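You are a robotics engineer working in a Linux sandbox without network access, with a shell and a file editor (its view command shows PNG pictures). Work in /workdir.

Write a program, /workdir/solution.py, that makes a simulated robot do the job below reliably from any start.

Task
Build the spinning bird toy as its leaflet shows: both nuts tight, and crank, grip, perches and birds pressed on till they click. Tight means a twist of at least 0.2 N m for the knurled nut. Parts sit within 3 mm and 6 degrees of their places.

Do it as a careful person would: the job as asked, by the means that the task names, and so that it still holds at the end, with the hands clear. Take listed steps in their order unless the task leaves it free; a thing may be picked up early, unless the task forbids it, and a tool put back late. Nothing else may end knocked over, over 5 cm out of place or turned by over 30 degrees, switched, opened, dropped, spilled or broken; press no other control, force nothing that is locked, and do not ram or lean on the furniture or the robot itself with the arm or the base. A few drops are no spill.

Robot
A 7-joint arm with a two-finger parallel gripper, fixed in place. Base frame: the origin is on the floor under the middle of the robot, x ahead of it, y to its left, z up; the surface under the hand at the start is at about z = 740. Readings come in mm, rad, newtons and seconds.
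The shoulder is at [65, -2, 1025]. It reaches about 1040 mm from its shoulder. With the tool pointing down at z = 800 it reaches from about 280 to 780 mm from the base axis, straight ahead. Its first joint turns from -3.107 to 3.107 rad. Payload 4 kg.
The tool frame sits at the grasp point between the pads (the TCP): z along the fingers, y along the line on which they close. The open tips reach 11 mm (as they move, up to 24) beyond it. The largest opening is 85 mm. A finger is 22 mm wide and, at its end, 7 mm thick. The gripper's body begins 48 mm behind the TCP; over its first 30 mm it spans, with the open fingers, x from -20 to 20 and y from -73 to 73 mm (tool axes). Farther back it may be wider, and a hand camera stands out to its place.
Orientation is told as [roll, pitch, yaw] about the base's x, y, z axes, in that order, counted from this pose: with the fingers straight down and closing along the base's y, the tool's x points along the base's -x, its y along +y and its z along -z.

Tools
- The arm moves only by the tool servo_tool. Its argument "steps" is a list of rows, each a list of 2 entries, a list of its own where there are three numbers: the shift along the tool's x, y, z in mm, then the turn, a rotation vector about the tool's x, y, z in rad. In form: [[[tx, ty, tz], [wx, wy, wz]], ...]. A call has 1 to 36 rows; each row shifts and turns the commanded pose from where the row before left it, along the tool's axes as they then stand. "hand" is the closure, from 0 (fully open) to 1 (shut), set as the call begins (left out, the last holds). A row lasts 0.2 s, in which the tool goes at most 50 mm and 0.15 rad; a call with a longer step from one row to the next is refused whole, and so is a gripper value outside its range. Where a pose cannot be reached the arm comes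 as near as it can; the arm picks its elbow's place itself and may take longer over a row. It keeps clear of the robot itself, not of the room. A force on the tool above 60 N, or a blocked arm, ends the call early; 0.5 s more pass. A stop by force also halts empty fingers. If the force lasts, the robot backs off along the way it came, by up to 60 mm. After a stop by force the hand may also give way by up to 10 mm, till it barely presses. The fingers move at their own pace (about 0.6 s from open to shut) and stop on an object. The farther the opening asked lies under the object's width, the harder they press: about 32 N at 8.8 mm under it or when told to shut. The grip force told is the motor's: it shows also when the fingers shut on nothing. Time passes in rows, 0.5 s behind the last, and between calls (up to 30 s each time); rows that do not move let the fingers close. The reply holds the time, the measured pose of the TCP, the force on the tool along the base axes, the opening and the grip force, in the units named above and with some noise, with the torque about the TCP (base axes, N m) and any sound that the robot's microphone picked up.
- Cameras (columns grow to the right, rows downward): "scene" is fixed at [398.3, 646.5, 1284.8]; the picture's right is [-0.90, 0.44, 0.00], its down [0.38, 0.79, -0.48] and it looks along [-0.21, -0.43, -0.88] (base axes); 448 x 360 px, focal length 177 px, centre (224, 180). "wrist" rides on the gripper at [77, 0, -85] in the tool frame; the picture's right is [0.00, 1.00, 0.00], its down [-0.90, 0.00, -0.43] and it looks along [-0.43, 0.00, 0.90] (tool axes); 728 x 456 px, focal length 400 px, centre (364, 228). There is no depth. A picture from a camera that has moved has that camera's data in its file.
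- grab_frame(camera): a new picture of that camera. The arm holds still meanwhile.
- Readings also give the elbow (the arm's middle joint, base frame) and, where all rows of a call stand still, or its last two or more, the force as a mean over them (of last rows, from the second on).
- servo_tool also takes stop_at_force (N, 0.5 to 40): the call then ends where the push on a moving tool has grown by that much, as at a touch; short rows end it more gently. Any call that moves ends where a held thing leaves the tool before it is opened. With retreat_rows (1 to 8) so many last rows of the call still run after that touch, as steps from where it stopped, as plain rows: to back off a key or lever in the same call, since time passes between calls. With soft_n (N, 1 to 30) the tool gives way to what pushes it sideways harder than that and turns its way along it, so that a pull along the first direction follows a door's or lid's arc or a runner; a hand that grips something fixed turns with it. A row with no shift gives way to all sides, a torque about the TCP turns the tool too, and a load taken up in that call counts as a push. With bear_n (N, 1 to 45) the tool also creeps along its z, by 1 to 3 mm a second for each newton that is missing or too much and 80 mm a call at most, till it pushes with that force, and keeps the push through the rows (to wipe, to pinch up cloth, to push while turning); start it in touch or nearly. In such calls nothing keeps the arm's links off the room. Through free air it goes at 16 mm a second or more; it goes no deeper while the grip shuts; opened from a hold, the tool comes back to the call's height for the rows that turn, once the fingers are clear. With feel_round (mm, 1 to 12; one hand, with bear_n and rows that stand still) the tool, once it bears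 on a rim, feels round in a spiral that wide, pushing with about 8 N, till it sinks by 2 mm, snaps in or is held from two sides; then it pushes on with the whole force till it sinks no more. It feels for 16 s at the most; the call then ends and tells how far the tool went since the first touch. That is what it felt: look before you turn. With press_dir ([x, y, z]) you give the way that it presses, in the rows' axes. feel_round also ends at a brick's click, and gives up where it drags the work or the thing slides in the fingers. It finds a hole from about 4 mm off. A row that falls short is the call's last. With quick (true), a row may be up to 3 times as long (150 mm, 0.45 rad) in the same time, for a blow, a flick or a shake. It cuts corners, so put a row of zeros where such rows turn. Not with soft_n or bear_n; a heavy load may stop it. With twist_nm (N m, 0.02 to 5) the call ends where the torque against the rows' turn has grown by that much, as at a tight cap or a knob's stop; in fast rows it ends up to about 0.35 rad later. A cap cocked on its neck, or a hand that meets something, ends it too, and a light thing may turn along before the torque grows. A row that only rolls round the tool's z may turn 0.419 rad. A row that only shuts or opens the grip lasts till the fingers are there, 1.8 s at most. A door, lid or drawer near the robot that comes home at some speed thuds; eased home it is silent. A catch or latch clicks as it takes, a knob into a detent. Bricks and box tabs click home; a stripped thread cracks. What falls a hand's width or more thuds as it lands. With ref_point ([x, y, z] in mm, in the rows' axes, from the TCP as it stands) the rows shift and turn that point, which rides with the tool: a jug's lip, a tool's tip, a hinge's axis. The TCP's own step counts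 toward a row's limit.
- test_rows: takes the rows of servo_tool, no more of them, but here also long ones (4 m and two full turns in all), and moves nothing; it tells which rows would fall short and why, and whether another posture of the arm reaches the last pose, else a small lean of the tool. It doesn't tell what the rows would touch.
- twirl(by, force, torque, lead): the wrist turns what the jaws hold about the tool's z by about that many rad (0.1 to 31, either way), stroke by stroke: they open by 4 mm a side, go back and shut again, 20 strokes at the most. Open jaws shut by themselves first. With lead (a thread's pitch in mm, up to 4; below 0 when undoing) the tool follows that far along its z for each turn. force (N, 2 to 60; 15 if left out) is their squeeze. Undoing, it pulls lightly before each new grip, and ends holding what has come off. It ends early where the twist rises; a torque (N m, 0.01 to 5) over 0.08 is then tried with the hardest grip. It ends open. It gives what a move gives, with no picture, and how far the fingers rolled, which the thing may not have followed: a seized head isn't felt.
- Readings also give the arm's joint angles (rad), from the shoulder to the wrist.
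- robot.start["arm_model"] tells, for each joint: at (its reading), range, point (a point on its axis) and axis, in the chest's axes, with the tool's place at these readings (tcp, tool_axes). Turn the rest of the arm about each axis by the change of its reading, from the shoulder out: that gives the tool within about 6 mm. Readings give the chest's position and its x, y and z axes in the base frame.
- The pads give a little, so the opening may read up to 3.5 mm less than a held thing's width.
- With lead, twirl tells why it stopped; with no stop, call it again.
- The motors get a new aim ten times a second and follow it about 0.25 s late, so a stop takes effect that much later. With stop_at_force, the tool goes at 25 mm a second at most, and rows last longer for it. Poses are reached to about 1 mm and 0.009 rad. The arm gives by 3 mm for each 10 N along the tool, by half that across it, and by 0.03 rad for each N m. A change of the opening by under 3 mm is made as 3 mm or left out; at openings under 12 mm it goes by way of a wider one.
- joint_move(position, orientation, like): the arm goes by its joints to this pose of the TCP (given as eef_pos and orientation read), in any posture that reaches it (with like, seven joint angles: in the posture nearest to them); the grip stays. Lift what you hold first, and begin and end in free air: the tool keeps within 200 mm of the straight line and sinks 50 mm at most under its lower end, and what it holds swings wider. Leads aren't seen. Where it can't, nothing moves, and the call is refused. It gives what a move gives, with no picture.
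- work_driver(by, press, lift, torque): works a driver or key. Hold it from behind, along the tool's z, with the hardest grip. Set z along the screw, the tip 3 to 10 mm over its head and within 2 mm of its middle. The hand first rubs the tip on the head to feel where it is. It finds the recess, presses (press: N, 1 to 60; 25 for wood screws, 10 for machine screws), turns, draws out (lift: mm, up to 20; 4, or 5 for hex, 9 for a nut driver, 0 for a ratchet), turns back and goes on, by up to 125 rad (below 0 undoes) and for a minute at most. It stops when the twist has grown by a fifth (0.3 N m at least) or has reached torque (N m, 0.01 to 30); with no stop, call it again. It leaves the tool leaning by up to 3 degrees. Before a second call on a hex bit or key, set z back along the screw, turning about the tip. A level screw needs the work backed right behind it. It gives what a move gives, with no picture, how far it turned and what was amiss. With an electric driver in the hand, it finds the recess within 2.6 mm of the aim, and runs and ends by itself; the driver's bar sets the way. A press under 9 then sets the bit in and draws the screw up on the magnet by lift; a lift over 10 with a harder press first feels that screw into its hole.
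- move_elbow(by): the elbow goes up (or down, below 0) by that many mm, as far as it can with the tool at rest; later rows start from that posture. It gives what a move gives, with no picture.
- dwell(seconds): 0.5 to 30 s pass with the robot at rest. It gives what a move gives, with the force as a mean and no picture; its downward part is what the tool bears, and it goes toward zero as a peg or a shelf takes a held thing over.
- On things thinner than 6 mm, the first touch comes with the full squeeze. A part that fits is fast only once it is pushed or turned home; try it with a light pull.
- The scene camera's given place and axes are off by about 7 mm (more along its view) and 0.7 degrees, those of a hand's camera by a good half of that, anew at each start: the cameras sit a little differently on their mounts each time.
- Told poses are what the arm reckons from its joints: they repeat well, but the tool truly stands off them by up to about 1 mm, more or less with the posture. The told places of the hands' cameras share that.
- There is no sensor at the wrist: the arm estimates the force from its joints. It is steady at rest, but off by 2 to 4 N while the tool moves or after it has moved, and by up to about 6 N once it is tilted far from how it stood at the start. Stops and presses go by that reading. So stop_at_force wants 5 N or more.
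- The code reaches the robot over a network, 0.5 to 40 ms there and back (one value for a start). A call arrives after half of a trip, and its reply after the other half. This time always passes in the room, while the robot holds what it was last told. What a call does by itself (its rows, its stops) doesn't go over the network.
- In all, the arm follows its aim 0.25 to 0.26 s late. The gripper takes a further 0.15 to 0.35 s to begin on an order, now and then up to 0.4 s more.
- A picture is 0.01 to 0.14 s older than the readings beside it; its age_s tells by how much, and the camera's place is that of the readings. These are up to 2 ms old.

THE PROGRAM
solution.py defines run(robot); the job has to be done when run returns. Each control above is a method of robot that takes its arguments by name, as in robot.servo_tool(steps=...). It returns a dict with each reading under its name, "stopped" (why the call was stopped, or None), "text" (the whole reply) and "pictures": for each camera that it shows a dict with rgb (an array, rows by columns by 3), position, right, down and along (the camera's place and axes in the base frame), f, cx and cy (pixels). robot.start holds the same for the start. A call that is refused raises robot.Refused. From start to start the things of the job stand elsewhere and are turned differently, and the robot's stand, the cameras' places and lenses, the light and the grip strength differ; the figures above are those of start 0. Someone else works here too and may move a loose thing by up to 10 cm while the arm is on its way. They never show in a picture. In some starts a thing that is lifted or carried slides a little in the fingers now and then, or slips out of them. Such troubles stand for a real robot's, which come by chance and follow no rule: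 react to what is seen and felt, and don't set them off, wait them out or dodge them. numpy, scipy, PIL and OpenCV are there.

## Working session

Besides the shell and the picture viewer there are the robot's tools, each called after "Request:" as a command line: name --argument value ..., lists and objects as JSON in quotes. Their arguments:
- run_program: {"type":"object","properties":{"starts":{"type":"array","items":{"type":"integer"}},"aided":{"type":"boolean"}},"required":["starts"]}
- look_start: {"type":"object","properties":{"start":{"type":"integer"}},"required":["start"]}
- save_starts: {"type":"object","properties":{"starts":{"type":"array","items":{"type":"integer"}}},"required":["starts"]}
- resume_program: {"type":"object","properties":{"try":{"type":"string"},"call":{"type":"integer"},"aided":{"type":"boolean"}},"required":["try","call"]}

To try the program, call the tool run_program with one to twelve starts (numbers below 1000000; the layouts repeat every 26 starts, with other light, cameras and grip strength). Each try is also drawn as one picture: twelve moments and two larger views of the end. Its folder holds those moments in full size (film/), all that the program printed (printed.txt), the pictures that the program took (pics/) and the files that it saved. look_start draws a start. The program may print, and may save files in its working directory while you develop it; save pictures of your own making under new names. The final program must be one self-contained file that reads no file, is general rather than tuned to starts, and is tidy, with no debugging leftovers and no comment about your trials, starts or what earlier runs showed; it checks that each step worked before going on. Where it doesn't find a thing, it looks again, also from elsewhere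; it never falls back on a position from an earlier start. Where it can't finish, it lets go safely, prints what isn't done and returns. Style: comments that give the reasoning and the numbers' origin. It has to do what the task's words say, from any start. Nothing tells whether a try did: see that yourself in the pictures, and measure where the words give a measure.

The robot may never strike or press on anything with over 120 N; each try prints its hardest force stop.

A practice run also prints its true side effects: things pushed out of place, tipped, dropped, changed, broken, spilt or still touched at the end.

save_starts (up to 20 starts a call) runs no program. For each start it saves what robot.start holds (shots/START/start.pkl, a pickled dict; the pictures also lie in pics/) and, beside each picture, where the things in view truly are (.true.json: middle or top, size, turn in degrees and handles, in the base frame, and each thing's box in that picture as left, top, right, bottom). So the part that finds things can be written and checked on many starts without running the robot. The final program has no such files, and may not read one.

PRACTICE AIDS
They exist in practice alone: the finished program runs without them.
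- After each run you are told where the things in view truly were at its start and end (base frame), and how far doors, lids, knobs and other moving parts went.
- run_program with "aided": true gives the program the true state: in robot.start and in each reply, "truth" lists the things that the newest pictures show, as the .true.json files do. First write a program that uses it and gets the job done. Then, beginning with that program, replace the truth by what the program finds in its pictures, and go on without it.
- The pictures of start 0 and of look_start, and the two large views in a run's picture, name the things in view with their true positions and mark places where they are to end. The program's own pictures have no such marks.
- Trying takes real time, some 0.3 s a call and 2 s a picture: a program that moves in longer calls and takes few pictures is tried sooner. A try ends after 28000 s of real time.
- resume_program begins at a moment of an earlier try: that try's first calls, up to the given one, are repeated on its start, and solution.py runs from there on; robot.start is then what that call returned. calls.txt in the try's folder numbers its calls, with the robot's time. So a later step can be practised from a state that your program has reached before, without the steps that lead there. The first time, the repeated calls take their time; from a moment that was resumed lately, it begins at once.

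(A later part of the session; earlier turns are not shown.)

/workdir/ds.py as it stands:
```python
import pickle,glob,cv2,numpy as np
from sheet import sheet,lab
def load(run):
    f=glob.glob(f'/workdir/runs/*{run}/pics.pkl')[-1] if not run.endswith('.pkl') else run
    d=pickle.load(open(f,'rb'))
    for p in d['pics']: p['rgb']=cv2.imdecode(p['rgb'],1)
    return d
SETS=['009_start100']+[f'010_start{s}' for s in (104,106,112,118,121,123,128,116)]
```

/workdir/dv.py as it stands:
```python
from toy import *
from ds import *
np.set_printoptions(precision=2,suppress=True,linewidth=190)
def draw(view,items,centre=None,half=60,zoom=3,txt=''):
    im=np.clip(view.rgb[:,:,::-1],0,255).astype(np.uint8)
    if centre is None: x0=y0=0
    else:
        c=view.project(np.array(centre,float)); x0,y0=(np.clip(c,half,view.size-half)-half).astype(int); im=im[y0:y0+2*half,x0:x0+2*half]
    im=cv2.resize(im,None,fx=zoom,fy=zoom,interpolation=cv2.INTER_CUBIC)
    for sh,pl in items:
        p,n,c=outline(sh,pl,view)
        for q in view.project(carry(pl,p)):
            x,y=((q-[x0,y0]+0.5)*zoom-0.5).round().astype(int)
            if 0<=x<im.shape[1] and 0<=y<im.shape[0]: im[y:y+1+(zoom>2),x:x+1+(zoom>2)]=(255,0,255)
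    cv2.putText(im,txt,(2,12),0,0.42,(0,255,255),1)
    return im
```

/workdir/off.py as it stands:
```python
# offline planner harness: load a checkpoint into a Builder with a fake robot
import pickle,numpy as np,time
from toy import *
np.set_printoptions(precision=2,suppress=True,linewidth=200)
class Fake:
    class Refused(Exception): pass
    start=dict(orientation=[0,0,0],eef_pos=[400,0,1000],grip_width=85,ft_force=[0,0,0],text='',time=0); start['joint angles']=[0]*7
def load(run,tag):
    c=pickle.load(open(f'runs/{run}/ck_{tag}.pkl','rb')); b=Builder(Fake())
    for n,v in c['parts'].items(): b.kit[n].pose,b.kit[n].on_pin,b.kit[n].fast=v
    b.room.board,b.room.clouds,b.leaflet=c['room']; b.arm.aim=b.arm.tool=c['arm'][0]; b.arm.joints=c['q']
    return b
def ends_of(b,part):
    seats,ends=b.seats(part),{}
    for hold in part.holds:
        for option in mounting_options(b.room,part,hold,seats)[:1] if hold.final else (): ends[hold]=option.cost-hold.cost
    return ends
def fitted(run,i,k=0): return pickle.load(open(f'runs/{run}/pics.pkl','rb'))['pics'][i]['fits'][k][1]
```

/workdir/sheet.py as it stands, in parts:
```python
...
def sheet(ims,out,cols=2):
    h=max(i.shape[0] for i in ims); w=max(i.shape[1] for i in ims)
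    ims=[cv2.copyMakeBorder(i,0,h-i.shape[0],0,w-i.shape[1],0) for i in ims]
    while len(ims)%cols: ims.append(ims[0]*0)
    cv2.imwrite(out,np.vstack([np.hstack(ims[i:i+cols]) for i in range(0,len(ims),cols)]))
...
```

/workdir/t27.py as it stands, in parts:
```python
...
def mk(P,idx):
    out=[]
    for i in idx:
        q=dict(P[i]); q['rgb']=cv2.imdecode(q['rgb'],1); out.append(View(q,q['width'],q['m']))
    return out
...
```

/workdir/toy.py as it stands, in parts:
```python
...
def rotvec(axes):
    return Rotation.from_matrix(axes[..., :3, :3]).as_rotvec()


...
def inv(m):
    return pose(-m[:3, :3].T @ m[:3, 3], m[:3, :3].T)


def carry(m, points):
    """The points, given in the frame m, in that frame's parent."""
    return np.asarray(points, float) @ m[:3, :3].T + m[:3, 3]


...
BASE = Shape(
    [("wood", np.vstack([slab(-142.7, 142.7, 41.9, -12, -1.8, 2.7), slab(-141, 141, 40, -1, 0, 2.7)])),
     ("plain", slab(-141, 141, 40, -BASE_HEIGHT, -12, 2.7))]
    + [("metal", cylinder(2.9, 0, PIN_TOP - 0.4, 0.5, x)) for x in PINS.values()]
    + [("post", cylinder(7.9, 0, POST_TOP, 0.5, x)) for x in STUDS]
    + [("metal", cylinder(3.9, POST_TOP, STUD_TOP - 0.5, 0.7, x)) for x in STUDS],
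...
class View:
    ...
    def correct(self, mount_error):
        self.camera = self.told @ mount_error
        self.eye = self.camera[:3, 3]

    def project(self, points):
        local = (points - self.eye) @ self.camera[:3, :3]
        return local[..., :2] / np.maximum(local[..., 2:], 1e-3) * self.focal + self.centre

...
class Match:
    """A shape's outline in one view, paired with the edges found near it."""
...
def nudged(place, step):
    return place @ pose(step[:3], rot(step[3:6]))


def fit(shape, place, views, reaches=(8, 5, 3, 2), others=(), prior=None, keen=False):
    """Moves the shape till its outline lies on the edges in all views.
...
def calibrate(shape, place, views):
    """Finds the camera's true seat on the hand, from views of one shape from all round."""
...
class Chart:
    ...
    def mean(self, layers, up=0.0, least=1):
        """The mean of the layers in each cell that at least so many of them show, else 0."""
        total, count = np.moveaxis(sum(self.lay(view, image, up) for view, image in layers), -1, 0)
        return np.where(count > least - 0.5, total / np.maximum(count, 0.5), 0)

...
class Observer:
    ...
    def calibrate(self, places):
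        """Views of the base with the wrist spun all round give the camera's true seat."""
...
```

View /workdir/v/l1.png

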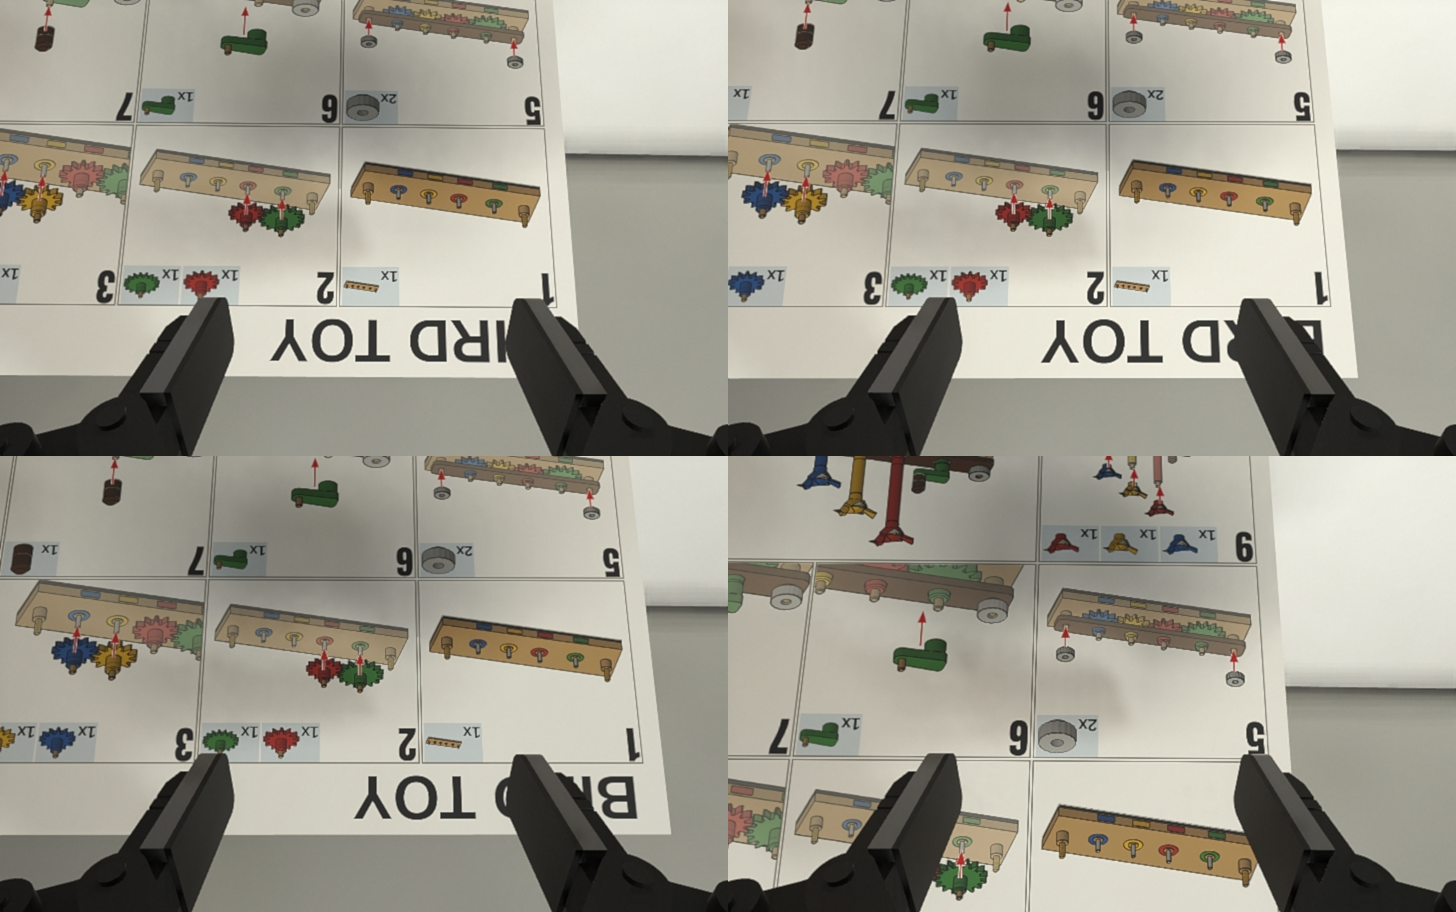

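```bash
cd /workdir
cp -r src bak/src_022; head -40 runs/022_start191/log.txt | grep -v candidate | cut -c1-170 | head; awk '$1>=905 && $1<=945 || $1>=1050 && $1<=1085 || $1>=1405' runs/022_start191/log.txt | cut -c1-190
```

```text
63 calibrate base q0.52 at [536 338 778] d [3.4 0.4 0.2] [-0.2 -0.8  2.2] tilt 0.8 pics [13, 14, 15, 16, 17, 18, 19, 20] 
63 TROUBLE the views of the base do not agree None
126 calibrate base q0.65 at [536 337 779] d [-3.1  0.5  0.9] [ 0.1 -0.6  0.7] tilt 0.6 pics [34, 35, 36, 37, 38, 39, 40, 41] 
126 survey missing [] board [510.28 301.79] -45.0 leaflet [  3.98 235.42 -10.  ] strain -1.02
CHECKPOINT green gear 154.4 cpu 40
160 measure green gear q0.69 at [134 517 769] d [-1.3  1.2  0.6] [ 0.1 -0.4  0.1] tilt 0.4 pics [42, 43] 
160 plan green gear 5 [(0.7, 36.7, [-0.0, -0.0, -1.0])]
166 pregrasp green gear q0.91 at [134 517 769] d [ 0.5 -0.3  0.1] [  0.2   0.2 -45.1] tilt 0.3 pics [44] 
170 closed green gear 17.9 [0.41 0.  ] [1.  1.3 0.8]
170 hold green gear q0.89 at [135 516 768] d [-0.5  0.3 -0. ] [-0.1 -0.1  0.2] tilt 0.2 pics [45] 
CHECKPOINT green gear 154.4 cpu 40
CHECKPOINT red gear 188.8 cpu 46
CHECKPOINT yellow gear 221.6 cpu 52
CHECKPOINT blue gear 278.8 cpu 62
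CHECKPOINT bridge 311.5 cpu 68
CHECKPOINT first nut 372.1 cpu 75
CHECKPOINT second nut 633.6 cpu 88
CHECKPOINT crank 853.5 cpu 95
906 hold crank q0.81 at [489 401 832] d [0.1 0.  0.3] [ 0.1 -0.3 -0.1] tilt 0.7 pics [127] 
906 parent green gear q0.03 at [481 392 791] d [0. 0. 0.] [ 0.  -0.  -0.2] tilt 0.6 pics [127] 
906 parent base q0.17 at [536 337 779] d [-0.  -0.1  0.1] [0.  0.1 0.1] tilt 0.5 pics [127] 
914 measure base q0.62 at [536 337 776] d [-0.3 -0.1 -2.9] [-1.7  1.3  0. ] tilt 1.8 pics [128, 129, 130] 
920 hold crank q0.81 at [490 403 828] d [-0.1 -0.1  0.2] [-0.  -0.3  0. ] tilt 1.8 pics [131] 
920 parent green gear q0.00 at [481 392 788] d [ 0.  0. -0.] [0. 0. 0.] tilt 1.8 pics [131] 
920 parent base q0.01 at [536 337 776] d [-0. -0.  0.] [0. 0. 0.] tilt 1.7 pics [131] 
922 down pos [ 0.5  1.3 15.7] F [1.1 0.  0.2] w 44.2 stopped in row 4: the force on the tool changed by as much a []
927 feel pos [0.2 0.3 5.4] F [1.4 0.2 2.4] w 44.2 stopped in row 3: it sank and bears again, or is held from t ['the tool went since the first touch: [-0.1, -0.7, -10.4]', 'heard: snap']
936 inspect crank q0.50 at [490 401 815] d [-0.  -0.6  3.7] [ 0.1 -0.1 -1.8] tilt 1.6 pics [132, 133] 
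CHECKPOINT grip 936.7 cpu 135
942 measure grip q0.63 at [378 166 751] d [-3.5  0.5 23.1] [178.8  -1.7   0.9] tilt 178.7 pics [134, 135] 
942 plan grip 11 []
1053 down pos [ 0.3  0.7 12.7] F [ 1.7 -0.3  1.4] w 15.7 stopped in row 4: the force on the tool changed by as much a []
1065 feel pos [0.6 4.2 3.4] F [1.7 0.3 0.1] w 16.0 stopped in row 3: it sank and bears again, or is held from t ['the tool went since the first touch: [0.5, 3.0, -9.0]']
1066 press pos [ 0.   0.2 -0.2] F [1.4 0.  3.3] w 16.0  []
1067 press pos [ 0.   0.5 -0.5] F [ 0.6 -0.4  6.2] w 16.0  []
1068 press pos [ 0.3  0.4 -0.6] F [-0.3  0.6  9.6] w 16.0  []
1069 press pos [ 0.4  0.2 -1.7] F [-1.2  0.  12.6] w 15.7  ['heard: snap']
1078 inspect grip q0.52 at [501 411 835] d [-0.6  0.4  3. ] [-0.  -0.1  1. ] tilt 0.4 pics [160, 161] 
CHECKPOINT blue perch 1078.9 cpu 161
CHECKPOINT yellow perch 1210.7 cpu 203
CHECKPOINT red perch 1270.7 cpu 212
CHECKPOINT blue bird 1310.1 cpu 216
CHECKPOINT yellow bird 1349.0 cpu 223
1407 hold yellow bird q0.81 at [556 319 897] d [-0.2  0.   0.3] [ 0.1 -0.3  0.1] tilt 0.4 pics [224] 
1407 parent yellow perch q0.78 at [554 319 837] d [-0.7 -0.2  0. ] [ 0.4 -1.  -0.1] tilt 0.7 pics [224] 
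1410 down pos [-0.5  0.4  0.6] F [-0.3 -0.6  5.1] w 46.1  []
1411 press pos [ 0.5  0.  -0.2] F [-0.9 -1.3  8.1] w 46.1  []
1412 press pos [ 0.2  0.2 -0.3] F [-0.7 -1.4 13.1] w 46.1  []
1412 press pos [ 0.5  0.4 -0.7] F [-0.3 -1.4 15.9] w 46.1  []
1413 press pos [ 1.2  0.9 -3.2] F [ 0.5 -0.7 14.4] w 45.4  []
1423 inspect yellow bird q0.40 at [555 318 881] d [ 0.6 -1.   1.2] [0.2 0.  1.7] tilt 0.6 pics [225, 226] 
1432 top pos [-0.3  0.5  3.5] F [0.5 0.4 1.6] w 0.0 stopped in row 3: the force on the tool changed by as much a []
1432 press pos [ 0.7 -0.4 -0.1] F [0.1 1.7 5.7] w 0.0  []
1433 press pos [ 0.2  0.1 -0.3] F [0.  1.2 8.7] w 0.0  []
1434 press pos [ 0.  -0.2 -0.2] F [ 0.4  1.2 11.1] w 0.0  []
1435 press pos [ 0.4  0.4 -0.5] F [ 0.2  0.5 15. ] w 0.0  []
1436 press pos [ 0.2  0.6 -0.6] F [ 0.7  0.7 18.2] w 0.0  []
1437 press pos [ 0.   0.2 -1.6] F [ 0.7  1.4 20.4] w 0.0  ['heard: snap']
1446 inspect yellow bird q0.57 at [556 318 881] d [ 1.9 -1.1  1.4] [ 0.2  0.1 -0.2] tilt 0.6 pics [227, 228] 
CHECKPOINT red bird 1447.2 cpu 239
1454 measure red bird q0.76 at [904 188 751] d [ 1.6  2.4 -4.4] [ 0.  -0.3  0.3] tilt 86.8 pics [229, 230] 
1454 plan red bird 16 []
1462 pregrasp red bird q0.72 at [904 189 752] d [0.6 0.7 0.6] [ 0.  -0.2  0.3] tilt 86.9 pics [231] 
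1466 closed red bird 46.1 [0.63 0.01] [1.4 0.4 1. ]
1466 hold red bird q0.70 at [904 189 752] d [0.  0.4 0. ] [ 0.1  0.3 -0.3] tilt 87.3 pics [232] tight 0.70 loose 0.71
1468 hold red bird q0.70 at [904 189 778] d [-0.1  0.   0. ] [-0.1  0.1 -0.1] tilt 87.3 pics [233] 
1475 hold red bird q0.69 at [228 472 779] d [ 0.  -0.1  0.2] [-0.1 -0.2  0.1] tilt 87.0 pics [234] 
1483 measure red bird q0.68 at [228 473 760] d [0.6 1.4 1. ] [ 0.6 -1.2 -1.1] tilt 88.4 pics [235, 236] 
1483 plan red bird 16 [(0.8, 64, [0.33, 0.32, -0.89])]
1488 pregrasp red bird q0.75 at [227 473 759] d [-1.  -0.   0.1] [ 0.2 -0.2  0.1] tilt 87.4 pics [237] 
1492 closed red bird 46.1 [0.5 0. ] [0.  0.7 3.6]
1492 hold red bird q0.88 at [227 472 759] d [-0.5  0.3  0.2] [ 0.3 -1.   0. ] tilt 86.7 pics [238] 
1494 hold red bird q0.88 at [228 472 786] d [-0.   0.   0.1] [ 0.2 -0.1  0.1] tilt 86.7 pics [239] 
1500 hold red bird q0.81 at [521 354 932] d [-0.2  0.1  0.2] [ 0.2 -0.4  0.1] tilt 0.5 pics [240] 
1500 parent red perch q0.74 at [519 353 854] d [-0.5 -0.3 -0. ] [ 0.8 -1.2  0.1] tilt 0.8 pics [240] 
1502 down pos [-0.1  1.   1.1] F [-0.3  0.5  4.1] w 46.1  []
1503 press pos [-0.4  0.3 -0.4] F [ 0.2 -0.2  9.2] w 46.1  []
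1504 press pos [ 0.5  0.7 -0.5] F [-0.1 -0.6 13. ] w 46.1  []
1505 press pos [ 0.1  0.  -0.8] F [ 0.1 -0.4 15.9] w 46.1  []
1506 press pos [-0.1  0.  -2.3] F [-0.4 -0.7 17.8] w 45.4  []
1507 press pos [-0.6 -0.3 -4.7] F [-1.9 -2.3 20.2] w 45.4  []
1516 inspect red bird q0.49 at [520 352 917] d [ 1.2 -0.7  1.8] [0.1 0.2 2.9] tilt 0.8 pics [241, 242] 
1526 top pos [-0.7  0.4  3. ] F [-0.8  1.1  2.5] w 0.0 stopped in row 3: the force on the tool changed by as much a []
1527 press pos [ 0.5  0.5 -0.1] F [-1.   1.1  6.2] w 0.0  []
1528 press pos [ 0.   0.1 -0.3] F [-0.6  1.   8.9] w 0.0  []
1529 press pos [ 0.9  0.8 -0.4] F [-1.   0.5 11.6] w 0.0  []
1530 press pos [ 0.4  0.9 -0.5] F [-0.7  0.9 14. ] w 0.0  []
1531 press pos [ 0.  -0.1 -0.7] F [-0.6  1.1 18.6] w 0.0  []
1532 press pos [ 0.5  0.5 -1.6] F [ 0.4  1.2 20.7] w 0.0  ['heard: snap']
1539 inspect red bird q0.59 at [520 353 916] d [ 1.8 -0.3  1. ] [ 0.1  0.1 -2.4] tilt 0.7 pics [243, 244] 
END done 1540.6
```

```bash
cd /workdir; grep -h "calibrate" runs/0{19,21,22}*/log.txt | awk '{print $4}' | tr '\n' ' '; cat > t35.py <<'E'
from off import *
from t27 import mk
from dv import draw,sheet
import sys
run=sys.argv[1]; P=pickle.load(open(f'runs/{run}/pics.pkl','rb'))['pics']; idx=list(map(int,sys.argv[2].split(',')))
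v=mk(P,idx); pl=P[idx[0]]['fits'][0][1]
m,pl,q=calibrate(BASE,pl,v); print(q,m[:3,3],np.degrees(rotvec(m)),pl[:3,3],pl[2,:3])
for x in v: 
    p2,q2=fit(BASE,pl,[x],(6,4,2)); print(round(fit(BASE,pl,[x],(2,),prior=(pl,pl,[1e-3]*3+[1e-5]*3))[1],2),round(q2,2),(inv(pl)@p2)[:3,3],np.degrees(rotvec(inv(pl)@p2)))
sheet([draw(x,[(BASE,pl)],None,0,1,str(i)) for i,x in zip(idx,v)][::2],'v/s.png',2)
E
python3 t35.py 022_start191 34,35,36,37,38,39,40,41
```

```text
q0.86 q0.81 q0.86 q0.88 q0.79 q0.83 q0.80 q0.77 q0.78 q0.83 q0.80 q0.84 q0.70 q0.90 q0.81 q0.83 q0.77 q0.82 q0.79 q0.82 q0.83 q0.81 q0.86 q0.80 q0.83 q0.83 q0.89 q0.85 q0.84 q0.91 q0.83 q0.52 q0.65 q0.82 q0.88 q0.83 q0.82 0.6464220387777827 [ 4.5   0.83 -0.56] [ 0.1  -0.37 -0.71] [535.98 337.18 771.68] [0.01 0.01 1.  ]
0.9 0.91 [ 0.25 -0.05 -0.04] [ 0.12  0.23 -0.03]
0.61 0.83 [ 0.65 -0.71  0.32] [ 0.52 -0.09 -0.1 ]
0.68 0.9 [ 0.75 -0.2   0.66] [ 0.2  -0.09 -0.12]
0.51 0.82 [0.02 0.23 0.62] [ 0.4   0.02 -0.13]
0.46 0.89 [-1.42 -0.24 -0.07] [-0.47  0.6   0.07]
0.76 0.9 [-0.73  0.15  0.64] [-0.35  0.29 -0.02]
0.68 0.91 [ 0.06  0.09 -1.2 ] [-0.21 -0.49  0.  ]
0.59 0.82 [-0.31  0.27  0.32] [ 0.31 -0.33 -0.  ]
```

View /workdir/v/s.png

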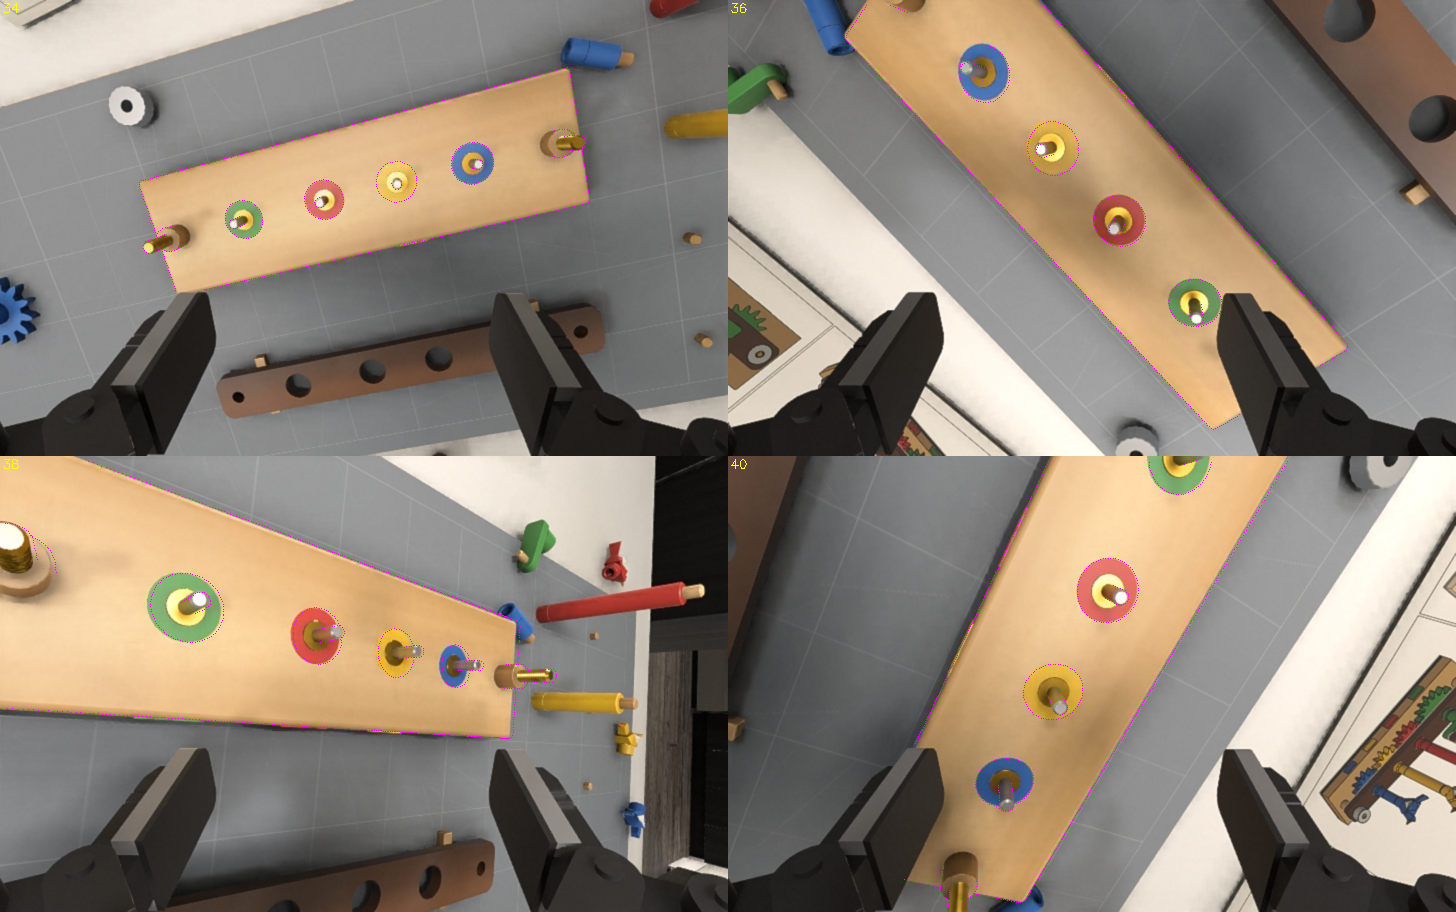

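```bash
cd /workdir; cat > t36.py <<'E'
from off import *
from t27 import mk
import sys,json,glob
from scipy.optimize import least_squares
def own(run,idx):
    P=pickle.load(open(f'runs/{run}/pics.pkl','rb'))['pics']
    v=mk(P,idx); pl=P[idx[0]]['fits'][0][1]; m,pl,q=calibrate(BASE,pl,v)
    M=[]
    for x in v:
        p2,q2=fit(BASE,pl,[x],(8,6,4,2,2)); M.append(Match(BASE,p2,x,2))
    return P,v,pl,m,q,M
def solve(v,pl,m,M,extra):
    f0=v[0].focal; c0=v[0].centre.copy()
    def res(x):
        r=[]
        for k,(w,a) in enumerate(zip(v,M)):
            w.correct(nudged(m,x[6:12]*[1,1,1,.01,.01,.01])); 
            w.focal=f0*(1+x[12]*.01*extra[0]); px=w.project(carry(nudged(pl,x[:6]*[1,1,1,.01,.01,.01]),a.points))
            rr=np.sum((px-c0)**2,1)/f0**2; px=c0+(px-c0)*(1+x[13]*.01*extra[1]*rr[:,None])
            r.append(np.sum((a.found-px)*a.normals,1)*a.sure)
        return np.concatenate(r)
    s=least_squares(res,np.zeros(14),loss='cauchy',f_scale=.7); r=res(s.x); sure=np.concatenate([a.sure for a in M])
    print(extra,'q',np.mean(sure*np.exp(-(r/np.maximum(sure,1e-3)/1.2)**2)).round(2),s.x[6:],nudged(m,s.x[6:12]*[1,1,1,.01,.01,.01])[:3,3])
    res(np.zeros(14))
for run,idx in (('022_start191',range(13,21)),('022_start191',range(34,42)),('021_start158',range(13,21)),('022_start177',range(13,21))):
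    P,v,pl,m,q,M=own(run,list(idx)); print(run,q,v[0].focal,[round(P[i].get('age_s',-1),2) for i in idx],m[:3,3],np.degrees(rotvec(m)),pl[:3,3],pl[2,:3])
    for e in ((0,0),(1,0),(1,1)): solve(v,pl,m,M,e)
    for x in v:
        p2,q2=fit(BASE,pl,[x],(8,6,4,2)); d=inv(x.camera)@pl@inv(p2)@x.camera; print('    ',round(q2,2),d[:3,3],np.degrees(rotvec(d)))
E
python3 t36.py
```

```text
022_start191 0.5230878917665068 399.5 [0.04, 0.04, 0.03, 0.04, 0.04, 0.04, 0.02, 0.02] [ 4.47 -0.02 -0.07] [ 0.02 -0.09 -2.18] [536.16 337.84 770.97] [0.01 0.01 1.  ]
(0, 0) q 0.51 [ 0.11  0.5   0.05  0.21 -0.07  0.28  0.    0.  ] [ 4.6   0.47 -0.03]
(1, 0) q 0.51 [ 0.1   0.53 -0.09  0.23 -0.06  0.22  0.08  0.  ] [ 4.6   0.5  -0.16]
(1, 1) q 0.51 [-0.05 -0.46  0.61 -0.12  0.06 -0.15  0.15 -1.24] [ 4.41 -0.48  0.54]
     0.92 [-3.31 -0.27 -0.28] [-0.15  0.54  0.19]
     0.82 [-3.56 -1.47  0.46] [-0.38  1.03  0.44]
     0.9 [-0.65  1.73  0.75] [ 0.29  0.27 -0.02]
     0.83 [-0.9  -2.49  0.01] [-0.43  0.17 -0.06]
     0.88 [-2.16  2.98  0.37] [1.16 0.83 0.43]
     0.83 [-3.63  0.33  0.46] [0.12 0.83 0.38]
     0.91 [-0.75  2.45 -0.62] [0.51 0.22 0.18]
     0.86 [-1.32 -3.11 -0.35] [-0.4   0.33  0.29]
022_start191 0.6464220387777827 399.5 [0.04, 0.05, 0.05, 0.04, 0.02, 0.04, 0.04, 0.04] [ 4.5   0.83 -0.56] [ 0.1  -0.37 -0.71] [535.98 337.18 771.68] [0.01 0.01 1.  ]
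(0, 0) q 0.64 [-0.04  0.06  0.1   0.03  0.02  0.04  0.    0.  ] [ 4.47  0.89 -0.46]
(1, 0) q 0.64 [-0.38 -0.19  2.87 -0.05  0.14  0.11 -1.17  0.  ] [4.1  0.64 2.31]
(1, 1) q 0.64 [-0.38 -0.24  3.04 -0.06  0.13  0.11 -1.18 -0.27] [4.1  0.59 2.47]
     0.91 [-1.42 -0.24 -0.06] [-0.06  0.25  0.03]
     0.83 [-2.18 -0.14  0.81] [-0.13  0.48  0.18]
     0.9 [-0.29  0.71  0.75] [ 0.06  0.23 -0.07]
     0.82 [-0.91  0.05  0.29] [ 0.05  0.39 -0.15]
     0.89 [-1.04  0.74  0.83] [0.23 0.63 0.27]
     0.9 [-1.59 -0.46  0.84] [-0.19  0.37  0.18]
     0.91 [-0.92  1.26 -1.04] [0.31 0.37 0.23]
     0.82 [0.19 1.64 0.36] [ 0.41 -0.18  0.08]
021_start158 0.697160425840735 399.5 [0.03, 0.03, 0.04, 0.06, 0.03, 0.03, 0.02, 0.05] [ 0.16 -2.07 -2.82] [-0.3  -0.6   0.56] [703.6  247.   770.35] [ 0.01 -0.    1.  ]
(0, 0) q 0.69 [ 0.   -0.05 -0.01 -0.03  0.01 -0.06  0.    0.  ] [ 0.16 -2.12 -2.84]
(1, 0) q 0.69 [-0.13 -0.13 -1.18 -0.07  0.08 -0.29  0.67  0.  ] [ 0.04 -2.2  -4.01]
(1, 1) q 0.69 [-0.14 -0.12 -1.24 -0.07  0.09 -0.29  0.69  0.03] [ 0.03 -2.2  -4.07]
     0.92 [1.43 1.18 0.73] [ 0.17 -0.31 -0.05]
     0.87 [-0.19  0.78  0.01] [ 0.18  0.07 -0.13]
     0.89 [ 0.03 -0.44  0.03] [ 0.04 -0.19  0.02]
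     0.85 [ 1.05 -0.05  0.28] [ 0.11 -0.18 -0.17]
     0.82 [2.16 0.54 0.43] [ 0.07 -0.46 -0.13]
     0.85 [0.83 0.69 0.1 ] [ 0.25 -0.3   0.02]
     0.88 [ 0.13 -0.13 -0.21] [-0.08  0.15  0.03]
     0.84 [-0.13  1.11  0.34] [0.2  0.1  0.05]
022_start177 0.8895002767253085 399.5 [0.03, 0.04, 0.03, 0.04, 0.05, 0.04, 0.03, 0.03] [-3.13  0.52  0.9 ] [ 0.33 -0.05  0.23] [498.8  376.51 771.07] [-0. -0.  1.]
(0, 0) q 0.89 [ 0.02 -0.03  0.01 -0.01 -0.   -0.02  0.    0.  ] [-3.11  0.49  0.91]
(1, 0) q 0.89 [ 0.02 -0.02 -0.02 -0.01 -0.01 -0.02  0.02  0.  ] [-3.11  0.49  0.88]
(1, 1) q 0.89 [ 0.01 -0.05  0.04 -0.02 -0.   -0.02  0.04 -0.21] [-3.12  0.47  0.94]
     0.91 [-0.5   0.07 -0.11] [-0.04  0.1   0.04]
     0.93 [ 0.04  0.5  -0.07] [ 0.1  -0.   -0.06]
     0.93 [ 0.17 -0.41 -0.07] [-0.12 -0.05  0.03]
     0.94 [ 0.55  0.2  -0.09] [ 0.08 -0.15 -0.01]
     0.89 [-1.19  0.04 -0.29] [-0.04  0.24  0.1 ]
     0.93 [ 0.27  0.13 -0.  ] [ 0.07 -0.02 -0.01]
     0.92 [-0.35  0.    0.03] [0.   0.1  0.04]
     0.94 [0.97 2.06 0.09] [ 0.47 -0.25 -0.17]
```

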